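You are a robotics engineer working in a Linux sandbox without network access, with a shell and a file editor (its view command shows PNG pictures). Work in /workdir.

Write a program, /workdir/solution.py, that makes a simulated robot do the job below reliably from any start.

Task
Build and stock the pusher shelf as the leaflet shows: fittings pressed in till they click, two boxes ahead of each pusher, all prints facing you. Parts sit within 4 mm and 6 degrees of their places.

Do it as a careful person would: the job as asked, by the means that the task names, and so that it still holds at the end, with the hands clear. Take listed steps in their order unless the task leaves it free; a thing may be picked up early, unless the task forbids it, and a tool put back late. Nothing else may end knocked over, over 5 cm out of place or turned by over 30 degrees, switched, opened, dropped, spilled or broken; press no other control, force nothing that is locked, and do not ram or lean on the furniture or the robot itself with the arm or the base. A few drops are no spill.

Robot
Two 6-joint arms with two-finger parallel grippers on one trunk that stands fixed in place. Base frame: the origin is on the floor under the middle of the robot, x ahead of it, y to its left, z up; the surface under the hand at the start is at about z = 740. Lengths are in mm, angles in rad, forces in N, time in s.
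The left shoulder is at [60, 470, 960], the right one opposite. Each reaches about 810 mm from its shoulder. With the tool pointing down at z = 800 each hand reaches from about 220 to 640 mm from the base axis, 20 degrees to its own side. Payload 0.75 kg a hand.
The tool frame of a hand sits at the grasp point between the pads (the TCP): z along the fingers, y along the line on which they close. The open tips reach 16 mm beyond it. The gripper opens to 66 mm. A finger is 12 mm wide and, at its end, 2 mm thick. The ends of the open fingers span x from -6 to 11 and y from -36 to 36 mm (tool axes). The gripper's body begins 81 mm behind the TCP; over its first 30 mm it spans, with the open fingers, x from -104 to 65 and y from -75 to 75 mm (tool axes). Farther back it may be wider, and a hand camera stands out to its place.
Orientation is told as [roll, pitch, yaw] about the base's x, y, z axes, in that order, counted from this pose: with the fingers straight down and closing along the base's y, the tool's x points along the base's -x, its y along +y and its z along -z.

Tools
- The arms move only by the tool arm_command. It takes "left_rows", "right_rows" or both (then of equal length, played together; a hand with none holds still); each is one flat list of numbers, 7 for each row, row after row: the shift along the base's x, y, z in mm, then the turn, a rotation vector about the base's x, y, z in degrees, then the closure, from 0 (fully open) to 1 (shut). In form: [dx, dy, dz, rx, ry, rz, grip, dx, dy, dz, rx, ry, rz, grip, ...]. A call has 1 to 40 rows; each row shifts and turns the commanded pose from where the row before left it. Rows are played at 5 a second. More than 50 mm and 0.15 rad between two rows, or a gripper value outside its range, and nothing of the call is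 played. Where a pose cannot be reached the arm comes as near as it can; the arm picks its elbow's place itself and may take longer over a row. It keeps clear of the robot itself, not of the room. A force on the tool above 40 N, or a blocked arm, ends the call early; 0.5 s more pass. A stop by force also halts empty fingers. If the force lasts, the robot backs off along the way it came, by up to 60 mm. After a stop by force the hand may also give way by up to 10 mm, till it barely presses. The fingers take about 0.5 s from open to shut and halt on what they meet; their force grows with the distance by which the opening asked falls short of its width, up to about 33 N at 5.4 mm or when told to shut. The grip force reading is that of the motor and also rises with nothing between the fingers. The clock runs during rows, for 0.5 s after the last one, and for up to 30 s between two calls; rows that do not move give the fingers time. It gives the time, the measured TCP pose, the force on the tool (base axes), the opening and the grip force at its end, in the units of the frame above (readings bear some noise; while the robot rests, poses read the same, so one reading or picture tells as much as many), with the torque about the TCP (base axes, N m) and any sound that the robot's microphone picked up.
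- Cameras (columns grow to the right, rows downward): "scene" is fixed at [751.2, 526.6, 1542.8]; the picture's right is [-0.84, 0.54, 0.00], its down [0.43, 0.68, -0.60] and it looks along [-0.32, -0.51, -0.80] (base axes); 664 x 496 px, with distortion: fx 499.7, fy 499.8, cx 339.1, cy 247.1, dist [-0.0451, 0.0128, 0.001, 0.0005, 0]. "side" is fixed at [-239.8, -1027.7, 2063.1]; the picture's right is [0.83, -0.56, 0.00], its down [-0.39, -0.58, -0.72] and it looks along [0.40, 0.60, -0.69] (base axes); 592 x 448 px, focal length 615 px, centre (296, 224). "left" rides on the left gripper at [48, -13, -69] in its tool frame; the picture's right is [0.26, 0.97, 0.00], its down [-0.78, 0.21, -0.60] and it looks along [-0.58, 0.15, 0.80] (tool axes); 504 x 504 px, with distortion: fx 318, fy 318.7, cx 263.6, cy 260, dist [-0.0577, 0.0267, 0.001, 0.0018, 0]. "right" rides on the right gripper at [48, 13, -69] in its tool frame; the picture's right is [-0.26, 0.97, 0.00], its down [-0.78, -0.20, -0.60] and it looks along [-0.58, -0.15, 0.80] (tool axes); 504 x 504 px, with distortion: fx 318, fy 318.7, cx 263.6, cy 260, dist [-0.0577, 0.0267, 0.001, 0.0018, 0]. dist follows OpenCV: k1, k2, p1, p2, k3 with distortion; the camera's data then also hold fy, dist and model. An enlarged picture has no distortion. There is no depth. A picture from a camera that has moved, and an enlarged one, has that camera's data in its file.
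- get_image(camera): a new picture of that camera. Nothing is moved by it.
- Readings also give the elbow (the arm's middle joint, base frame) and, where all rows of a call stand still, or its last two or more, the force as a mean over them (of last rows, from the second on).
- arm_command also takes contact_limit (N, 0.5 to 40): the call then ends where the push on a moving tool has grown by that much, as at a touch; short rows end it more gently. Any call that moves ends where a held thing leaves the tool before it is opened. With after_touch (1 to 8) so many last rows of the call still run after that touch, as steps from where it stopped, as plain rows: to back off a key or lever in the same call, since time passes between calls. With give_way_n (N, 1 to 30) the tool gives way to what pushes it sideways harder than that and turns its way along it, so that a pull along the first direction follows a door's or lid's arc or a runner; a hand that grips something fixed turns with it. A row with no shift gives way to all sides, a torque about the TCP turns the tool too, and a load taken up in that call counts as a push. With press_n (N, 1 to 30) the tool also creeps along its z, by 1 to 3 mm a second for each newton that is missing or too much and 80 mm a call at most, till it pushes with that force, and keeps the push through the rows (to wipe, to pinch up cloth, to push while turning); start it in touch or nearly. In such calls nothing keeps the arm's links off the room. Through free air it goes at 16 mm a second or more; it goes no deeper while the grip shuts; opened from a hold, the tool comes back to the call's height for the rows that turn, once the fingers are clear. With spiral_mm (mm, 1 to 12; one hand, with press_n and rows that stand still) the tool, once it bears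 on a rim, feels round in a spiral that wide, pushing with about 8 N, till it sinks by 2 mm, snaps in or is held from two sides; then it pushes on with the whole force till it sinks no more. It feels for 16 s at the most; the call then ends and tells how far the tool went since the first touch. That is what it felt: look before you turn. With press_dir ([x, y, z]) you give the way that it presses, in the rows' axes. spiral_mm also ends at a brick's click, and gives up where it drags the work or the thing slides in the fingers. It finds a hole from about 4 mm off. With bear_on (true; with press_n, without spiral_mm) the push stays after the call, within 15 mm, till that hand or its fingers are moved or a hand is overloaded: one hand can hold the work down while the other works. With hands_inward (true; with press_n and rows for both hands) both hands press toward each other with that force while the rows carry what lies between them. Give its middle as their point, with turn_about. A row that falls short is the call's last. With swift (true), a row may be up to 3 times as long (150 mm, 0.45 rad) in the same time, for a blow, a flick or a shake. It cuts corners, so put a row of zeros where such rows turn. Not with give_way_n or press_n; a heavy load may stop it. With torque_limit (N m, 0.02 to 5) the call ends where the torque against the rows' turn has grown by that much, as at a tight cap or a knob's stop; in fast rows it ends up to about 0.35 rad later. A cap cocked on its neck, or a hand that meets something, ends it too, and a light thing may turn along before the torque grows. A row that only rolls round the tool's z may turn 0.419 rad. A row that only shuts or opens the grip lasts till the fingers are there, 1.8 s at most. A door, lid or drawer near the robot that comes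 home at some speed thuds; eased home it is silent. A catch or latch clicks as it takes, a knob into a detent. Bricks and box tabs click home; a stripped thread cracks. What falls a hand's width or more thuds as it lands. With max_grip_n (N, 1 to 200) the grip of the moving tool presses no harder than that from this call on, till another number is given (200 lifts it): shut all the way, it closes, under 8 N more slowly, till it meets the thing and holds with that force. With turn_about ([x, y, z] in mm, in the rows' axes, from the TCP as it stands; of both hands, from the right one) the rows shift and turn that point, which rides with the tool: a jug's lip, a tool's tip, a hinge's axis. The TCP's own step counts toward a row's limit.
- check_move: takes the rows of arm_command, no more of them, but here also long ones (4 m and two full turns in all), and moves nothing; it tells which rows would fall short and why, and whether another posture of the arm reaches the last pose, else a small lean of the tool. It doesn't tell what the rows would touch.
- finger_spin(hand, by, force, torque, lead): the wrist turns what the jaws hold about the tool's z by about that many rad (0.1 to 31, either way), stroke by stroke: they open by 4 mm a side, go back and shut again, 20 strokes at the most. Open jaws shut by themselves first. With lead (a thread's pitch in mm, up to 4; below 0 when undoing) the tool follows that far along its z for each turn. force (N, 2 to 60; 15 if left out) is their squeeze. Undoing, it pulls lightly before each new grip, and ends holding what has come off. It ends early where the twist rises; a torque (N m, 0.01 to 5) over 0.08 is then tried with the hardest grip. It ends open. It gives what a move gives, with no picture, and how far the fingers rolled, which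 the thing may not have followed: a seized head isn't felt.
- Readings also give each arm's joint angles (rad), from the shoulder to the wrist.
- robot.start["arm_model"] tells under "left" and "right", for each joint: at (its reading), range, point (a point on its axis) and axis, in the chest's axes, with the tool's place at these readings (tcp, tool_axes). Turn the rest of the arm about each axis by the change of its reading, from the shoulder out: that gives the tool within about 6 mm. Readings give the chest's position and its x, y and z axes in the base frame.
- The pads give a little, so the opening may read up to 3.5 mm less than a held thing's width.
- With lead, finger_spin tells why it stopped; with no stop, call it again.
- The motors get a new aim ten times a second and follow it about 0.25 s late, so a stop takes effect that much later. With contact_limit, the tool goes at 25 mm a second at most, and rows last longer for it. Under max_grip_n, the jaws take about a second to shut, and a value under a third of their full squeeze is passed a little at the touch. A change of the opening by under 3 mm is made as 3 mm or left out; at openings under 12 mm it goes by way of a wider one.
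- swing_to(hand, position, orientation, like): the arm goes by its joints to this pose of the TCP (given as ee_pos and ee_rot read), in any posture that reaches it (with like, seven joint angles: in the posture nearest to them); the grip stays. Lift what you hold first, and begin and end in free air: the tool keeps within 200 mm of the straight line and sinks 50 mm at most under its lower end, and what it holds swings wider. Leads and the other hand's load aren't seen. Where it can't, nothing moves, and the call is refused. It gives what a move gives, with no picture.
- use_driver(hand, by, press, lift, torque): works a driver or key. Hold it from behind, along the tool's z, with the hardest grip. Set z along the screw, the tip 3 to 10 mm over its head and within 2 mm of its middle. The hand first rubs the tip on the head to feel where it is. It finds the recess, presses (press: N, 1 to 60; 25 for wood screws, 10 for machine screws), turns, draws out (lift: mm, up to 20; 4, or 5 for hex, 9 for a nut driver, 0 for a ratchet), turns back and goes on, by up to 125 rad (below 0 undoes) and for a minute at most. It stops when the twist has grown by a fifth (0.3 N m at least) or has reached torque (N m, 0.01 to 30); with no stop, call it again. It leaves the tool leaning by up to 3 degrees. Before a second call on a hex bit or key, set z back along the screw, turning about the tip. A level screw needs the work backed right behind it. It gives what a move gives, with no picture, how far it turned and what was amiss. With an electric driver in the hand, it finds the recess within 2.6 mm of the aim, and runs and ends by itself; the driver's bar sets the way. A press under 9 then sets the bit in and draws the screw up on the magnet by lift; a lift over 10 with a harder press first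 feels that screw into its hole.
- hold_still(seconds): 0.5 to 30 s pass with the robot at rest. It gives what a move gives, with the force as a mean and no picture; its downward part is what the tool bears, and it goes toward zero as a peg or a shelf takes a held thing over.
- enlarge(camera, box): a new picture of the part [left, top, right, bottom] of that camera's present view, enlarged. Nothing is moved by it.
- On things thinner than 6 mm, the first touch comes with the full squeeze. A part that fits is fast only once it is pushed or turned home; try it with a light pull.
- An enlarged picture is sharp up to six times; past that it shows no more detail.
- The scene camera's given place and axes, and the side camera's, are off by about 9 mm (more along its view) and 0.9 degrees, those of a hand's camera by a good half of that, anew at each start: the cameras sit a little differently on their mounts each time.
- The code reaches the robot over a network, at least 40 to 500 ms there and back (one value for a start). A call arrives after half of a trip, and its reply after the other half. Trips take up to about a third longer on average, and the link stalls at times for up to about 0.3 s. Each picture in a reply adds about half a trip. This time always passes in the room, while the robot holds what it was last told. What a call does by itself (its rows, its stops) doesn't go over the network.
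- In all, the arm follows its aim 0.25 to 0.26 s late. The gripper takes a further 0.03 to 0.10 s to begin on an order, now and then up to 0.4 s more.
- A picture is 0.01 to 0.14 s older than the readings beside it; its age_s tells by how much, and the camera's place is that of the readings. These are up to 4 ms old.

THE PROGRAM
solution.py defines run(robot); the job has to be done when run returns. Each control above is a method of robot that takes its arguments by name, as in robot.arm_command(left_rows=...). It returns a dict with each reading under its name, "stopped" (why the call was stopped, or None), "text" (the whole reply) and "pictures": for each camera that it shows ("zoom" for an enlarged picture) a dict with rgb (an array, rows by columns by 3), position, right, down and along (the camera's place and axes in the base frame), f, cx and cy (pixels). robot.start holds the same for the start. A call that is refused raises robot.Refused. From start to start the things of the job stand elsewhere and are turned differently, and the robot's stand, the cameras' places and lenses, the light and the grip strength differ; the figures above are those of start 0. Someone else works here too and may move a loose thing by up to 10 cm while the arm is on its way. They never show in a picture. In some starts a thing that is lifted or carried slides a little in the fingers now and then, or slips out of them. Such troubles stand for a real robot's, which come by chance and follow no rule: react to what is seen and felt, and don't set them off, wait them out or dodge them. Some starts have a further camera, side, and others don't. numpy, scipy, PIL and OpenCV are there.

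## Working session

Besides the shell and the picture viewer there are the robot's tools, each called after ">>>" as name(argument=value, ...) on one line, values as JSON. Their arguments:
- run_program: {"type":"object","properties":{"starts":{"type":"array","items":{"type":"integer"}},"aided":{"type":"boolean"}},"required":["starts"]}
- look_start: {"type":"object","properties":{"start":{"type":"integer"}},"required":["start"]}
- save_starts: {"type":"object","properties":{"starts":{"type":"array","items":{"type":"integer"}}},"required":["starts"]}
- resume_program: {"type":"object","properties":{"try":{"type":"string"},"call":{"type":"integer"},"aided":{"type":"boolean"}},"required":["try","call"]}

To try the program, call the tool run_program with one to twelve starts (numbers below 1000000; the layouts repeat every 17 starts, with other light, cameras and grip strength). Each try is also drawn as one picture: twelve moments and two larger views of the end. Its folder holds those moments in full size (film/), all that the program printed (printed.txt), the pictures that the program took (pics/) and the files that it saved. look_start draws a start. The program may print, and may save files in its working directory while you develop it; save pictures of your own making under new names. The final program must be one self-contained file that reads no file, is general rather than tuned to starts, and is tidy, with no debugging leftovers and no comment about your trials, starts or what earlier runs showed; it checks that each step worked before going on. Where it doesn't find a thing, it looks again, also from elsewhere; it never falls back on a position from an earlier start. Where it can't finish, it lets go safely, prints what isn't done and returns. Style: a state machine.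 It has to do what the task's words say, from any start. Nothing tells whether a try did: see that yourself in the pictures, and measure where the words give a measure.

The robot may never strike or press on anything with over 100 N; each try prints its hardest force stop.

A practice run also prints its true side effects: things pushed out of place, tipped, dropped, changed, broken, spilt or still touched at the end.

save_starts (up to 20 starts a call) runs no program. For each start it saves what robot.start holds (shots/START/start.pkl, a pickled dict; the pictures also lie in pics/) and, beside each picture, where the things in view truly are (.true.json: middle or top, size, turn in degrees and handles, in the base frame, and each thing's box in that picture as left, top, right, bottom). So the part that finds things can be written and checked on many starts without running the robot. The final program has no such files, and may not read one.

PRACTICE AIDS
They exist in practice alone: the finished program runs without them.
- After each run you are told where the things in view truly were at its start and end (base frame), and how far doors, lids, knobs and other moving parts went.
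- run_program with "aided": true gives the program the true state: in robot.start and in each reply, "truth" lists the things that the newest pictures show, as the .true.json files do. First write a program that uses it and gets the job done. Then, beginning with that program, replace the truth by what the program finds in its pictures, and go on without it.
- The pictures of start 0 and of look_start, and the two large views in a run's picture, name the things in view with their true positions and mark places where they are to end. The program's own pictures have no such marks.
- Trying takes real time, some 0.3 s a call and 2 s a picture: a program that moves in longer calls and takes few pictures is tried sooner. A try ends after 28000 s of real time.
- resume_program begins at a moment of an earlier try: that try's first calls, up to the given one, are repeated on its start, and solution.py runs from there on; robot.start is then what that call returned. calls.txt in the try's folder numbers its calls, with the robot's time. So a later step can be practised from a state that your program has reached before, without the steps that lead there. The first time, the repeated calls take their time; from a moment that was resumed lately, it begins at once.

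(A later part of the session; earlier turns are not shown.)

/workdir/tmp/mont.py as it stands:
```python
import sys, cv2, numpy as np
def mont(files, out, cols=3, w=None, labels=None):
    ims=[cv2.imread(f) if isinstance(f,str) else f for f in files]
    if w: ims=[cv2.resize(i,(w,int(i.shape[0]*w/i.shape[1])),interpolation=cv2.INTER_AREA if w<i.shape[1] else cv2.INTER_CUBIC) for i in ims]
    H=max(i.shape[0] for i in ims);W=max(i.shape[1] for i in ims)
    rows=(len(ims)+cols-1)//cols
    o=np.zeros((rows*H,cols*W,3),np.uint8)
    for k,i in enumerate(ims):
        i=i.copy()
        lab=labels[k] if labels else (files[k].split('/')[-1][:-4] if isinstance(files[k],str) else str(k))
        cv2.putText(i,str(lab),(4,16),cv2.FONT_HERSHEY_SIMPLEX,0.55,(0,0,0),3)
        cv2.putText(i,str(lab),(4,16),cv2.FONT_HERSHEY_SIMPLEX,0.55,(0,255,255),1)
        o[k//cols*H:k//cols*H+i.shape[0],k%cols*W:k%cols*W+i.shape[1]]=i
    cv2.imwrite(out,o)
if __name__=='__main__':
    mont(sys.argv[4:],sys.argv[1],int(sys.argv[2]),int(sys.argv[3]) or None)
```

View /workdir/tmp/a.png

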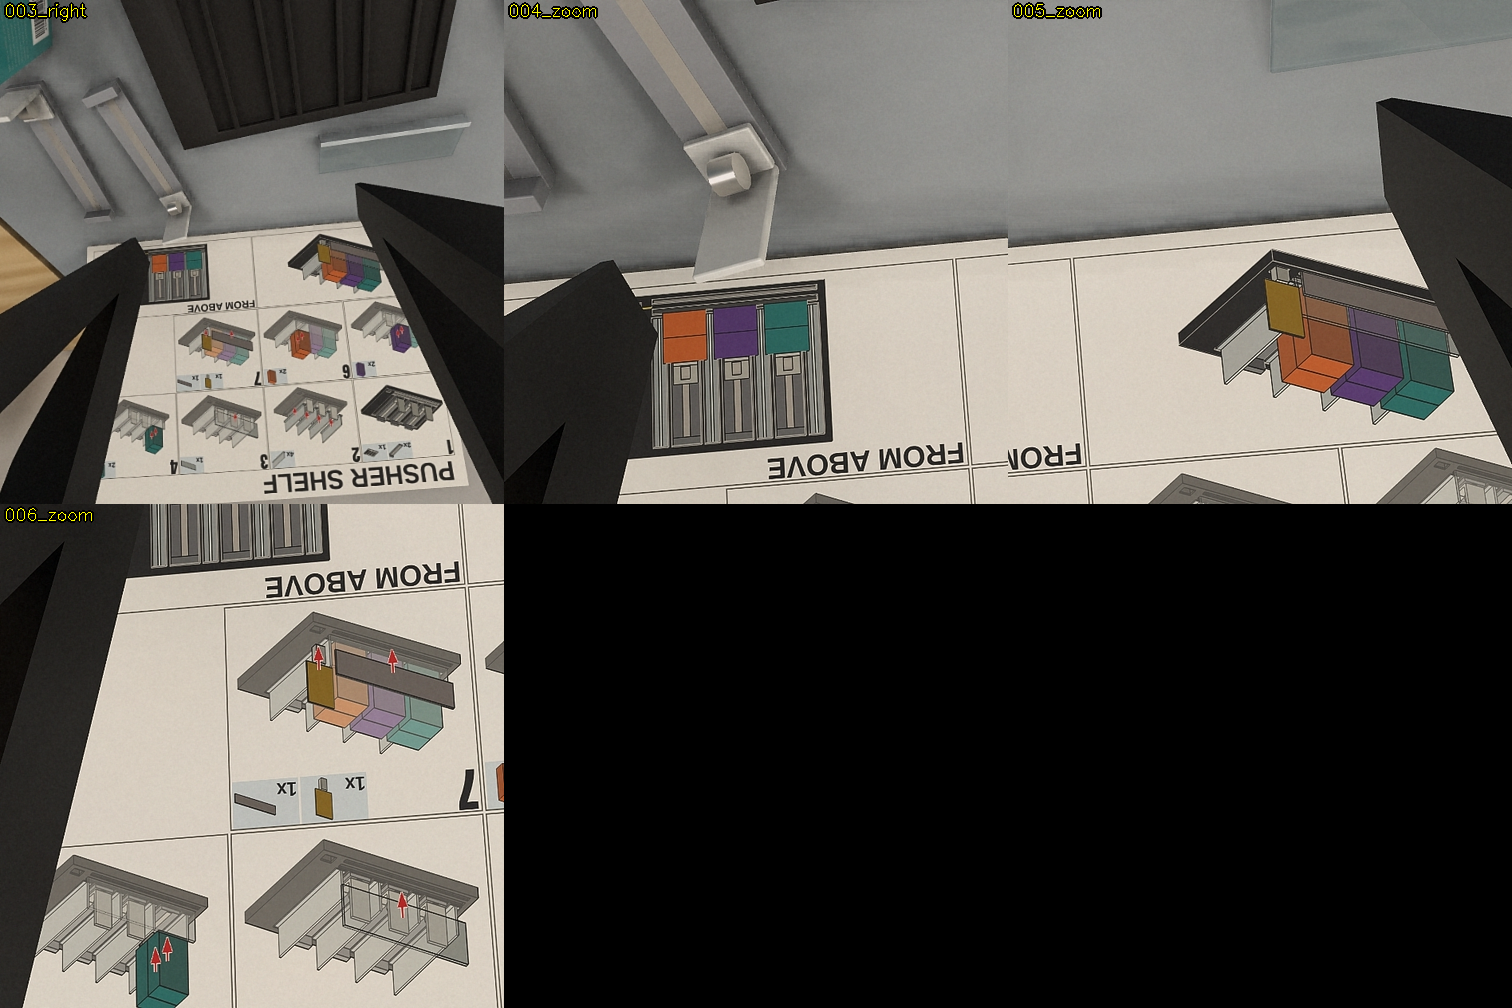

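```bash
cd /workdir; cat > tmp/k.py <<'E'
import pickle, numpy as np
from scipy.spatial.transform import Rotation as Rot
np.set_printoptions(suppress=True,precision=3,linewidth=160)
def fk(m,q):
    T=np.eye(4)
    for i in range(7):
        if i==2: continue
        R=Rot.from_rotvec(np.array(m['axis'][i])/np.linalg.norm(m['axis'][i])*(q[i]-m['at'][i])).as_matrix()
        A=np.eye(4);A[:3,:3]=R;p=np.array(m['point'][i]);A[:3,3]=p-R@p
        T=T@A
    E=np.eye(4);E[:3,:3]=np.array(m['tool_axes']).T;E[:3,3]=m['tcp']
    return T@E
def frames(m,q):
    T=np.eye(4);out=[]
    for i in range(7):
        if i==2: continue
        out.append((T[:3,:3]@m['point'][i]+T[:3,3],T[:3,:3]@m['axis'][i]))
        R=Rot.from_rotvec(np.array(m['axis'][i])/np.linalg.norm(m['axis'][i])*(q[i]-m['at'][i])).as_matrix()
        A=np.eye(4);A[:3,:3]=R;p=np.array(m['point'][i]);A[:3,3]=p-R@p
        T=T@A
    return out
for st in (0,5):
  s=pickle.load(open(f'shots/{st}/start.pkl','rb'))
  for h in ('left','right'):
    m=s['arm_model'][h]
    print(h);print(fk(m,[0]*7)[:3])
    for f in frames(m,[0]*7): print(f)
    print(s['chest axes'],m['range'])
for st in range(17):
  s=pickle.load(open(f'shots/{st}/start.pkl','rb'))
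  o=[]
  for h in ('left','right'):
    R=Rot.from_euler('xyz',s[h+'_ee_rot']).as_matrix()@np.diag([-1.,1,-1]);p=s['pictures'][h]
    o+=[R.T@(p['position']-np.array(s[h+'_ee_pos'])),R.T@p['along'],p['cx'],p['cy']]
  print(st,*o,s['left_ee_pos'],s['right_ee_pos'],list(s['pictures']))
E
python3 tmp/k.py
```

```text
left
[[  1.      0.001  -0.001 119.356]
 [ -0.001   1.     -0.    470.   ]
 [  0.001   0.      1.    799.722]]
(array([ 60., 470., -48.]), array([ 0.,  0., -1.]))
(array([ 60., 470.,   0.]), array([-0.,  1.,  0.]))
(array([119.548, 469.966, 299.98 ]), array([-0.,  1., -0.]))
(array([119.498, 470.01 , 500.021]), array([ 0.,  0., -1.]))
(array([119.478, 470.022, 599.972]), array([-0.,  1.,  0.]))
(array([119.425, 469.985, 704.698]), array([ 0.,  0., -1.]))
[[1.0, 0.0, 0.0], [0.0, 1.0, 0.0], [0.0, 0.0, 1.0]] [[-3.05433, 3.05433], [-1.81514, 1.22173], [0.0, 0.0], [0.03491, 3.10669], [-3.05433, 3.05433], [-1.8326, 2.19911], [-3.05433, 3.05433]]
right
[[   1.      -0.001   -0.001  119.412]
 [   0.001    1.      -0.    -470.036]
 [   0.001    0.       1.     799.733]]
(array([  60. , -470. ,  -48.1]), array([0., 0., 1.]))
(array([  60., -470.,    0.]), array([-0.,  1.,  0.]))
(array([ 119.548, -469.978,  299.984]), array([-0.,  1.,  0.]))
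(array([ 119.48 , -469.959,  499.99 ]), array([-0., -0.,  1.]))
(array([ 119.497, -470.019,  599.988]), array([0., 1., 0.]))
(array([ 119.496, -470.053,  704.713]), array([-0., -0.,  1.]))
[[1.0, 0.0, 0.0], [0.0, 1.0, 0.0], [0.0, 0.0, 1.0]] [[-3.05433, 3.05433], [-1.81514, 1.22173], [0.0, 0.0], [0.03491, 3.10669], [-3.05433, 3.05433], [-1.8326, 2.19911], [-3.05433, 3.05433]]
left
[[  1.      0.001  -0.001 119.594]
 [ -0.001   1.     -0.    469.964]
 [  0.001  -0.      1.    799.73 ]]
(array([ 60., 470., -48.]), array([ 0.,  0., -1.]))
(array([ 60., 470.,   0.]), array([-0.,  1.,  0.]))
(array([119.587, 470.037, 299.997]), array([-0.,  1.,  0.]))
(array([119.55 , 469.988, 499.974]), array([-0.,  0., -1.]))
(array([119.63 , 470.032, 599.98 ]), array([-0.,  1.,  0.]))
(array([119.621, 470.044, 704.707]), array([-0.,  0., -1.]))
[[1.0, 0.0, 0.0], [0.0, 1.0, 0.0], [0.0, 0.0, 1.0]] [[-3.05433, 3.05433], [-1.81514, 1.22173], [0.0, 0.0], [0.03491, 3.10669], [-3.05433, 3.05433], [-1.8326, 2.19911], [-3.05433, 3.05433]]
right
[[   1.      -0.001   -0.001  119.434]
 [   0.001    1.      -0.    -470.026]
 [   0.001    0.       1.     799.76 ]]
(array([  60. , -470. ,  -48.1]), array([0., 0., 1.]))
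(array([  60., -470.,   -0.]), array([-0.,  1.,  0.]))
(array([ 119.551, -469.983,  300.034]), array([-0.,  1., -0.]))
(array([ 119.574, -469.989,  499.985]), array([-0., -0.,  1.]))
(array([ 119.588, -469.968,  600.003]), array([-0.,  1.,  0.]))
(array([ 119.534, -469.968,  704.733]), array([-0., -0.,  1.]))
[[1.0, 0.0, 0.0], [0.0, 1.0, 0.0], [0.0, 0.0, 1.0]] [[-3.05433, 3.05433], [-1.81514, 1.22173], [0.0, 0.0], [0.03491, 3.10669], [-3.05433, 3.05433], [-1.8326, 2.19911], [-3.05433, 3.05433]]
0 [ 48.223 -12.575 -68.755] [-0.577  0.153  0.802] 263.6 260.0 [ 46.828  13.829 -69.381] [-0.577 -0.152  0.802] 263.6 260.0 [336.7, 105.9, 995.0] [316.5, -157.1, 1032.4] ['scene', 'right', 'left', 'side']
1 [ 47.712 -12.466 -69.047] [-0.577  0.154  0.802] 263.6 260.0 [ 46.729  13.309 -69.21 ] [-0.578 -0.152  0.802] 263.6 260.0 [357.8, 216.5, 1012.0] [281.8, -62.1, 1065.9] ['scene', 'right', 'left', 'side']
2 [ 47.936 -12.689 -68.789] [-0.578  0.153  0.802] 263.6 260.0 [ 46.585  12.061 -69.213] [-0.578 -0.153  0.802] 263.6 260.0 [332.6, 118.7, 985.6] [340.5, -241.8, 1039.8] ['scene', 'right', 'left', 'side']
3 [ 47.734 -12.777 -68.884] [-0.577  0.152  0.803] 263.6 260.0 [ 49.308  12.024 -69.457] [-0.576 -0.153  0.803] 263.6 260.0 [382.6, 238.4, 977.1] [339.3, -95.1, 1021.2] ['scene', 'right', 'left', 'side']
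4 [ 48.991 -13.176 -67.669] [-0.577  0.152  0.802] 263.6 260.0 [ 48.992  12.676 -69.301] [-0.577 -0.151  0.802] 263.6 260.0 [329.0, 129.4, 1038.9] [358.5, -214.7, 1032.8] ['scene', 'right', 'left', 'side']
5 [ 47.889 -12.467 -68.957] [-0.576  0.153  0.803] 263.6 260.0 [ 46.46   12.58  -69.127] [-0.576 -0.152  0.803] 263.6 260.0 [404.6, 242.1, 1033.5] [277.9, -77.6, 1041.2] ['scene', 'right', 'left', 'side']
6 [ 47.901 -12.393 -68.937] [-0.575  0.153  0.804] 263.6 260.0 [ 46.966  13.779 -69.208] [-0.576 -0.151  0.803] 263.6 260.0 [305.2, 179.7, 1063.0] [336.5, -103.9, 984.7] ['scene', 'right', 'left', 'side']
7 [ 47.737 -12.62  -68.915] [-0.576  0.154  0.803] 263.6 260.0 [ 48.066  13.916 -69.311] [-0.577 -0.151  0.803] 263.6 260.0 [369.5, 300.0, 1064.6] [340.9, -89.2, 1002.9] ['scene', 'right', 'left', 'side']
8 [ 47.877 -12.87  -68.936] [-0.577  0.153  0.802] 263.6 260.0 [ 48.844  13.485 -69.296] [-0.578 -0.152  0.802] 263.6 260.0 [417.4, 215.4, 988.5] [309.8, -171.1, 1059.7] ['scene', 'right', 'left', 'side']
9 [ 47.77  -12.547 -68.54 ] [-0.577  0.153  0.802] 263.6 260.0 [ 46.399  11.643 -69.174] [-0.577 -0.152  0.802] 263.6 260.0 [381.8, 290.7, 1029.4] [443.9, -729.0, 942.2] ['scene', 'right', 'left', 'side']
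10 [ 48.04  -12.455 -68.97 ] [-0.578  0.153  0.802] 263.6 260.0 [ 47.266  13.81  -69.32 ] [-0.577 -0.152  0.803] 263.6 260.0 [329.3, 130.4, 1012.6] [330.4, -125.5, 1053.4] ['scene', 'right', 'left', 'side']
11 [ 47.939 -12.256 -68.867] [-0.578  0.151  0.802] 263.6 260.0 [ 46.391  12.929 -69.364] [-0.578 -0.153  0.801] 263.6 260.0 [324.5, 141.9, 1033.3] [331.3, -121.2, 1019.1] ['scene', 'right', 'left', 'side']
12 [ 47.512 -12.562 -68.797] [-0.576  0.154  0.803] 263.6 260.0 [ 46.244  12.319 -69.275] [-0.577 -0.151  0.803] 263.6 260.0 [310.5, 170.0, 1071.6] [389.6, -146.0, 970.9] ['scene', 'right', 'left', 'side']
13 [ 47.326 -12.339 -68.85 ] [-0.577  0.152  0.803] 263.6 260.0 [ 47.172  10.956 -69.235] [-0.577 -0.154  0.802] 263.6 260.0 [331.8, 120.0, 1018.7] [327.4, -132.5, 990.1] ['scene', 'right', 'left', 'side']
14 [ 48.005 -12.842 -68.972] [-0.577  0.154  0.802] 263.6 260.0 [ 49.019  13.567 -69.254] [-0.576 -0.153  0.803] 263.6 260.0 [471.1, 353.4, 986.1] [282.7, -57.7, 1041.1] ['scene', 'right', 'left', 'side']
15 [ 48.172 -12.973 -68.499] [-0.577  0.153  0.802] 263.6 260.0 [ 48.892  14.099 -69.087] [-0.577 -0.153  0.802] 263.6 260.0 [365.4, 203.8, 1038.7] [322.6, -143.2, 1013.1] ['scene', 'right', 'left', 'side']
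16 [ 47.778 -12.331 -68.824] [-0.577  0.154  0.802] 263.6 260.0 [ 46.803  12.415 -69.3  ] [-0.577 -0.152  0.803] 263.6 260.0 [373.3, 187.5, 988.6] [338.2, -99.2, 969.5] ['scene', 'right', 'left', 'side']
```

```bash
cd /workdir; cat > lib/kin.py <<'E'
import numpy as np, cv2, json, pickle
from scipy.spatial.transform import Rotation as Rot
np.set_printoptions(suppress=True,precision=2,linewidth=170)
R0=np.diag([-1.,1,-1])
SIDE={'left':1.,'right':-1.}
SH={'left':np.array([60.,470,960]),'right':np.array([60.,-470,960])}
LIM=np.array([[-3.054,3.054],[-1.815,1.222],[0.035,3.107],[-3.054,3.054],[-1.833,2.199],[-3.054,3.054]])
def rpy(r,p,y): return Rot.from_euler('xyz',[r,p,y],degrees=True).as_matrix()@R0
def Rz(a): c,s=np.cos(a),np.sin(a); return np.array([[c,-s,0],[s,c,0],[0,0,1]])
def Ry(a): c,s=np.cos(a),np.sin(a); return np.array([[c,0,s],[0,1,0],[-s,0,c]])
def Rx(a): c,s=np.cos(a),np.sin(a); return np.array([[1,0,0],[0,c,-s],[0,s,c]])
def fk(h,q):
    s=-SIDE[h]
    A=Rz(s*q[0])@Ry(q[1]); e=SH[h]+A@[59.55,0,300]
    B=A@Ry(q[2]); w=e+B@[0,0,300.]
    R=B@Rz(s*q[3])@Ry(q[4])@Rz(s*q[5])
    return w+R@[0,0,199.7],R
def ik(h,p,R):
    s=-SIDE[h]
    w=p-R[:,2]*199.7-SH[h]
    a=np.arctan2(w[1],w[0]); r=np.hypot(w[0],w[1]); d=np.linalg.norm(w)
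    L1=np.hypot(59.55,300);L2=300.;off=np.arctan2(59.55,300)
    c=(d*d-L1*L1-L2*L2)/(2*L1*L2)
    if c>1: return None
    b=np.arccos(c)
    q1=np.arctan2(r,w[2])-np.arctan2(L2*np.sin(b),L1+L2*c)-off
    q2=b+off
    M=(Rz(a)@Ry(q1+q2)).T@R
    q4=np.arccos(np.clip(M[2,2],-1,1))
    return np.array([s*a,q1,q2,s*np.arctan2(M[1,2],M[0,2]),q4,s*np.arctan2(M[2,1],-M[2,0])])
def look(h,target,dist,az,el,spin=0):
    """tool pose whose camera looks at target from azimuth az (direction of view), el below the horizon"""
    az,el=np.radians([az,el])
    al=np.array([np.cos(el)*np.cos(az),np.cos(el)*np.sin(az),-np.sin(el)])
    R=Rz(az)@Ry(np.radians(36-90)+el)@R0@Rz(np.radians(spin))
    return np.array(target,float)-al*dist-R@[48,-13*SIDE[h],-69],R
class B:
    def __init__(s,robot):
        s.r=robot; s.last=robot.start; s.cmd={}; s.grip={'left':0.,'right':0.}; s.log=[]
        for h in s.grip: s.cmd[h]=s.pose(h)
    def pose(s,h):
        return np.array(s.last[h+'_ee_pos'],float), Rot.from_euler('xyz',s.last[h+'_ee_rot']).as_matrix()@R0
    def q(s,h): return np.delete(np.array(s.last[h+'_joint angles']),2)
    def move(s,h,p,R,g=None,step=40,hold=0,**kw):
        p0,Rc=s.cmd[h]; p=np.array(p,float)
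        if ik(h,p,R) is None: print('UNREACHABLE',h,p); return
        if g is not None: s.grip[h]=g
        rv=Rot.from_matrix(R@Rc.T).as_rotvec()
        n=min(40-hold,max(1,int(np.ceil(max(np.linalg.norm(p-p0)/step,np.linalg.norm(rv)/0.13)))))
        row=list((p-p0)/n)+list(np.degrees(rv)/n)+[s.grip[h]]
        s.last=s.r.arm_command(**{h+'_rows':[float(x) for x in row*n+([0]*6+[s.grip[h]])*hold]},**kw)
        s.cmd[h]=(p,R)
        q,Q=s.pose(h)
        print(h,'to',p.round(1),'err',(q-p).round(1),np.degrees(Rot.from_matrix(Q@R.T).as_rotvec()).round(1),'F',s.last[h+'_contact_force'],'w',s.last[h+'_width'],'stop',s.last['stopped'],[k for k in s.last if 'reach' in k or 'sound' in k])
        return s.last
    def shot(s,cam,box=None,tag=''):
        r=s.r.get_image(camera=cam) if box is None else s.r.enlarge(camera=cam,box=box)
        p=r['pictures'][cam if box is None else 'zoom']
        s.log.append(dict(cam=cam,pic=p,tag=tag,truth=r.get('truth'),state={k:v for k,v in s.last.items() if k not in('pictures','truth','text')}))
        return p
    def save(s): pickle.dump(s.log,open('log.pkl','wb'))
E
python3 - <<'E'
exec(open('/workdir/lib/kin.py').read())
print(fk('right',[0.798, 0.997, 0.239, -0.168, 1.738, 0.749]))
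print(ik('left',np.array([336.7, 105.9, 995.0]),Rot.from_euler('xyz',[0.017, 0.014, -0.003]).as_matrix()@R0))
for h,t,d,az,el in [('right',[493,-25,756],250,30,70),('right',[493,-25,756],300,0,60),('right',[760,-50,860],250,0,35),('left',[493,-25,756],250,-45,70),('right',[585,-178,750],200,60,40),('right',[570,-254,750],200,20,85),('right',[320,-160,780],150,20,30)]:
    p,R=look(h,t,d,az,el); print(h,p,ik(h,p,R))
E
```

```text
(array([502.47, -63.39, 977.12]), array([[-0.97, -0.01,  0.23],
       [-0.01,  1.  ,  0.  ],
       [-0.23, -0.  , -0.97]]))
[0.92 0.36 1.29 0.   1.51 0.92]
right [448.94 -65.45 911.37] None
right [383.52 -38.   942.17] [0.9  0.78 0.77 0.08 1.66 0.9 ]
right [623.06 -63.   953.78] None
left [460.91  25.48 911.37] None
right [ 551.29 -262.39  823.22] [ 0.34  0.66  1.4   0.2   0.9  -0.82]
right [ 563.33 -270.26  865.37] None
right [ 269.95 -192.05  811.49] [ 1.08  0.19  2.36 -0.81  0.38  1.46]
```

```bash
cd /workdir; cat >> lib/kin.py <<'E'
    def cam(s,h):
        p,R=s.pose(h); k=SIDE[h]
        C=np.array([[0.26*k,0.97,0],[-0.78,0.205*k,-0.6],[-0.577,0.153*k,0.802]]).T
        return p+R@[48,-13*k,-69],R@C
    def zoom(s,h,pt,rad,tag=''):
        p,C=s.cam(h); v=C.T@(np.array(pt,float)-p); u=v[:2]/v[2]*318+[263.6,260]; r=max(42,rad/v[2]*318)
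        u=np.clip(u,r,504-r)
        return s.shot(h,[int(u[0]-r),int(u[1]-r),int(u[0]+r),int(u[1]+r)],tag)
E
python3 - <<'E'
exec(open('/workdir/lib/kin.py').read())
for h,p,R in [('right',[470,-80,900],rpy(0,-10,40)),('right',[400,-30,900],rpy(0,0,0)),('right',[560,-100,920],rpy(0,-35,20)),('right',[540,-240,860],rpy(0,0,0)),('right',[580,-300,820],rpy(0,-10,90)),('right',[250,-170,850],rpy(0,-10,10)),('left',[450,60,900],rpy(0,-10,-50)),('left',[530,200,830],rpy(0,0,0)),('left',[430,290,820],rpy(0,-20,0)),('left',[220,20,860],rpy(0,0,-20)),('left',[600,150,930],rpy(0,-40,-20))]:
    print(h,p,ik(h,np.array(p,float),R))
E
cat lib/kin.py > solution.py; cat >> solution.py <<'E'
def run(robot):
    b=B(robot)
    b.move('left',[300,300,1000],rpy(0,0,0))
    h='right'
    b.move(h,[400,-30,920],rpy(0,0,0),hold=2); b.shot(h,tag='deck')
    for pt in ([420,-115,756],[420,60,756],[570,-115,756],[570,60,756]): b.zoom(h,pt,45,'deckc')
    b.move(h,[470,-80,900],rpy(0,-10,40),hold=2); b.shot(h,tag='deck'); b.zoom(h,[493,-25,756],130,'deck')
    b.move(h,[560,-100,920],rpy(0,-35,20),hold=2); b.shot(h,tag='leaf')
    for box in ([150,150,290,290],[260,150,400,290],[120,260,260,400],[240,260,380,400],[340,260,480,400],[120,360,260,500],[240,360,380,500],[340,360,480,500]): b.shot(h,box,'leaf')
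    b.move(h,[530,-230,900],rpy(0,0,0),hold=2); b.shot(h,tag='track');b.zoom(h,[570,-254,750],85,'track');b.zoom(h,[585,-178,750],85,'track')
    b.move(h,[580,-340,880],rpy(0,-10,90),hold=2)
    b.move(h,[580,-340,820],rpy(0,-20,90),hold=2); b.shot(h,tag='track');b.zoom(h,[570,-254,750],85,'track');b.zoom(h,[515,-250,770],45,'track');b.zoom(h,[625,-260,750],35,'track');b.zoom(h,[640,-170,770],45,'track')
    b.move(h,[580,-340,920],rpy(0,-10,90))
    b.move(h,[250,-170,920],rpy(0,-10,10))
    b.move(h,[240,-170,860],rpy(0,-10,10),hold=2); b.shot(h,tag='stand');b.zoom(h,[320,-165,785],55,'flag');b.zoom(h,[310,-50,785],110,'stand')
    b.move(h,[300,-300,1000],rpy(0,0,0))
    h='left'
    b.move(h,[450,60,900],rpy(0,-10,-50),hold=2); b.shot(h,tag='deck'); b.zoom(h,[493,-25,756],130,'deck')
    b.move(h,[530,200,880],rpy(0,0,0))
    b.move(h,[520,200,830],rpy(0,0,0),hold=2); b.shot(h,tag='div'); b.zoom(h,[557,194,745],85,'div')
    b.move(h,[450,290,900],rpy(0,-20,0))
    b.move(h,[450,290,800],rpy(0,-25,0),hold=2); b.shot(h,tag='div'); b.zoom(h,[465,288,760],35,'div')
    b.move(h,[450,290,920],rpy(0,-20,0))
    b.move(h,[530,380,900],rpy(0,-10,-90))
    b.move(h,[530,370,860],rpy(0,-10,-90),hold=2); b.shot(h,tag='div'); b.zoom(h,[533,292,760],85,'div')
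    b.move(h,[450,290,920],rpy(0,-20,0))
    b.move(h,[220,20,920],rpy(0,0,-20))
    b.move(h,[210,0,850],rpy(0,-10,-10),hold=2); b.shot(h,tag='stand');b.zoom(h,[300,-45,770],110,'stand')
    b.save()
E
```

```text
right [470, -80, 900] [ 0.76  0.69  1.07 -0.01  1.21  0.07]
right [400, -30, 900] [0.91 0.8  0.85 0.   1.48 0.91]
right [560, -100, 920] [ 0.7   0.63  1.22 -0.3   0.73  0.52]
right [540, -240, 860] [0.45 0.73 1.13 0.   1.29 0.45]
right [580, -300, 820] [ 0.25  0.81  1.13  0.18  1.16 -1.39]
right [250, -170, 850] [ 1.08  0.17  2.13 -0.2   0.75  1.05]
left [450, 60, 900] [ 0.81  0.69  1.07  0.01  1.21 -0.07]
left [530, 200, 830] [ 0.52  0.81  1.09 -0.    1.25  0.52]
left [430, 290, 820] [ 0.54  0.31  2.09 -0.39  0.48  0.86]
left [220, 20, 860] [ 1.23  0.54  1.47 -0.    1.13  0.88]
left [600, 150, 930] [ 0.58  0.59  1.29 -0.27  0.59  0.41]
```

>>> run_program(starts=[0], aided=true)

```text
start 0: the program ran to its end; ended at 62 s after 59 calls; force stops 0; side effects: none; picture: runs/004_start0/film.png
truly, at the start (base frame, mm): pusher shelf deck middle [493.0, -25.0, 748.0], turned -90.0 degrees; eye cream box middle [364.0, 176.0, 781.0], turned -174.0 degrees; eye cream box middle [455.0, -206.0, 781.0], turned -36.0 degrees; neck cream box middle [609.0, 360.0, 781.0], turned 85.0 degrees; neck cream box middle [392.0, -316.0, 781.0], turned 159.0 degrees; hand cream box middle [335.0, 313.0, 781.0], turned 103.0 degrees; hand cream box middle [294.0, -343.0, 781.0], turned -167.0 degrees; price strip middle [288.0, -48.0, 764.0], turned -84.0 degrees; lane divider middle [557.0, 194.0, 745.0], turned 132.0 degrees; lane divider middle [629.0, 57.0, 745.0], turned -3.0 degrees; lane divider middle [411.0, 274.0, 745.0], turned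 162.0 degrees; lane divider middle [533.0, 292.0, 762.0], turned -86.0 degrees; front fence middle [328.0, -44.0, 771.0], turned -84.0 degrees; pusher track middle [585.0, -178.0, 750.0], turned 97.0 degrees; pusher track middle [570.0, -254.0, 750.0], turned -96.0 degrees; pusher track middle [498.0, -364.0, 751.0], turned -155.0 degrees
truly, at the end (base frame, mm): pusher shelf deck middle [493.0, -25.0, 748.0], turned -90.0 degrees; eye cream box middle [364.0, 176.0, 781.0], turned -174.0 degrees; eye cream box middle [455.0, -206.0, 781.0], turned -36.0 degrees; neck cream box middle [609.0, 360.0, 781.0], turned 85.0 degrees; neck cream box middle [392.0, -316.0, 781.0], turned 159.0 degrees; hand cream box middle [335.0, 313.0, 781.0], turned 103.0 degrees; hand cream box middle [294.0, -343.0, 781.0], turned -167.0 degrees; price strip middle [288.0, -48.0, 764.0], turned -84.0 degrees; lane divider middle [557.0, 194.0, 745.0], turned 132.0 degrees; lane divider middle [629.0, 57.0, 745.0], turned -3.0 degrees; lane divider middle [411.0, 274.0, 745.0], turned 162.0 degrees; lane divider middle [533.0, 292.0, 762.0], turned -86.0 degrees; front fence middle [328.0, -44.0, 771.0], turned -84.0 degrees; pusher track middle [585.0, -178.0, 750.0], turned 97.0 degrees; pusher track middle [570.0, -254.0, 750.0], turned -96.0 degrees; pusher track middle [498.0, -364.0, 751.0], turned -155.0 degrees
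left to [ 300.  300. 1000.] err [ 2.3 -2.4  4.5] [-0.3  0.2  0. ] F [2.9, -3.3, 1.1] w 65.9 stop None []
right to [400. -30. 920.] err [-1.7 -2.8 -5.5] [-0.5  0.2  0. ] F [-5.2, -6.9, -1.6] w 65.9 stop None []
right to [470. -80. 900.] err [ -2.3  -3.2 -13.7] [-0.4  1.5 -0. ] F [2.6, 3.7, -0.7] w 65.9 stop None []
right to [ 560. -100.  920.] err [ -2.5  -0.1 -16.5] [-0.4  1.4  1. ] F [4.3, 3.8, -1.6] w 65.9 stop None []
right to [ 530. -230.  900.] err [-5.3 -3.4 -2.4] [0.2 0.4 0.4] F [-5.6, -2.9, -0.1] w 65.9 stop None []
right to [ 580. -340.  880.] err [-5.8 -1.8 -1.4] [0.3 2.3 0.1] F [-7.8, -1.0, 0.0] w 65.9 stop None []
right to [ 580. -340.  820.] err [-3.  -1.   4.7] [0.1 1.5 0. ] F [2.3, -0.1, 2.4] w 65.9 stop None []
right to [ 580. -340.  920.] err [ -5.9  -3.2 -15.7] [0.4 3.8 0. ] F [-0.9, -0.7, -2.8] w 65.9 stop None []
right to [ 250. -170.  920.] err [-2.  -2.6  2.3] [-0.   0.3  0.4] F [1.6, 4.2, -0.4] w 65.9 stop None []
right to [ 240. -170.  860.] err [ 1.9 -1.2  5.8] [ 0.7 -0.2  0.1] F [1.1, 0.5, 0.8] w 65.9 stop None []
right to [ 300. -300. 1000.] err [-1.5 -3.3 -5.9] [-0.5  0.7  0. ] F [0.2, 0.0, -2.4] w 65.9 stop None []
left to [450.  60. 900.] err [-0.9  3.  -0.3] [-0.3  1.6  0.1] F [-5.5, 6.2, -0.9] w 65.9 stop None []
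left to [530. 200. 880.] err [-3.5  1.6 -0.7] [-0.4  0.3 -0.2] F [-6.7, 2.9, 0.5] w 65.9 stop None []
left to [520. 200. 830.] err [-0.4 -0.3  3.4] [-0.8 -0.4 -0. ] F [0.8, 0.0, 1.7] w 65.9 stop None []
left to [450. 290. 900.] err [-2.8 -3.3 -3.2] [-0.4  0.8 -0.3] F [4.0, -2.0, -0.7] w 65.9 stop None []
left to [450. 290. 800.] err [-0.4  2.1  4.5] [-0.9 -0.3 -0.3] F [0.9, 0.3, 1.9] w 65.9 stop None []
left to [450. 290. 920.] err [-5.4 -2.2 -6.7] [ 0.2  0.8 -0.6] F [0.2, 0.0, -2.3] w 65.9 stop None []
left to [530. 380. 900.] err [-3.8 -3.2  1.6] [-0.8  2.4  0.1] F [-4.5, 0.3, -0.7] w 65.9 stop None []
left to [530. 370. 860.] err [1.4 0.6 6.9] [-0.7  1.6  0.2] F [1.0, 0.4, 1.6] w 65.9 stop None []
left to [450. 290. 920.] err [ 0.7 -0.5 -3.3] [-0.3  0.6 -0.3] F [3.1, -1.9, -1.1] w 65.9 stop None []
left to [220.  20. 920.] err [0.  2.5 2.1] [ 0.1 -0.3 -0.1] F [-2.3, 4.6, -0.8] w 65.9 stop None []
left to [210.   0. 850.] err [ 0.7 -1.3  2.7] [-0.7 -0.3 -0.3] F [0.5, -1.0, 1.6] w 65.9 stop None []
```

```bash
cd /workdir; ls runs/004_start0; python3 - <<'E'
import sys,pickle,cv2,numpy as np
sys.path.insert(0,'tmp')
from mont import mont
L=pickle.load(open('runs/004_start0/log.pkl','rb'))
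def m(tags,out,cols,rot=False):
    ii=[i for i,l in enumerate(L) if l['tag'] in tags]
    mont([np.ascontiguousarray(L[i]['pic']['rgb'][::-1,::-1,::-1] if rot else L[i]['pic']['rgb'][:,:,::-1]) for i in ii],out,cols,labels=ii)
m(['leaf'],'tmp/a.png',3,True); m(['deck','deckc'],'tmp/b.png',3); m(['track'],'tmp/c.png',3); m(['div','stand','flag'],'tmp/d.png',4)
E
```

```text
calls.txt
film
film.png
log.pkl
pics
printed.txt
solution.py
```

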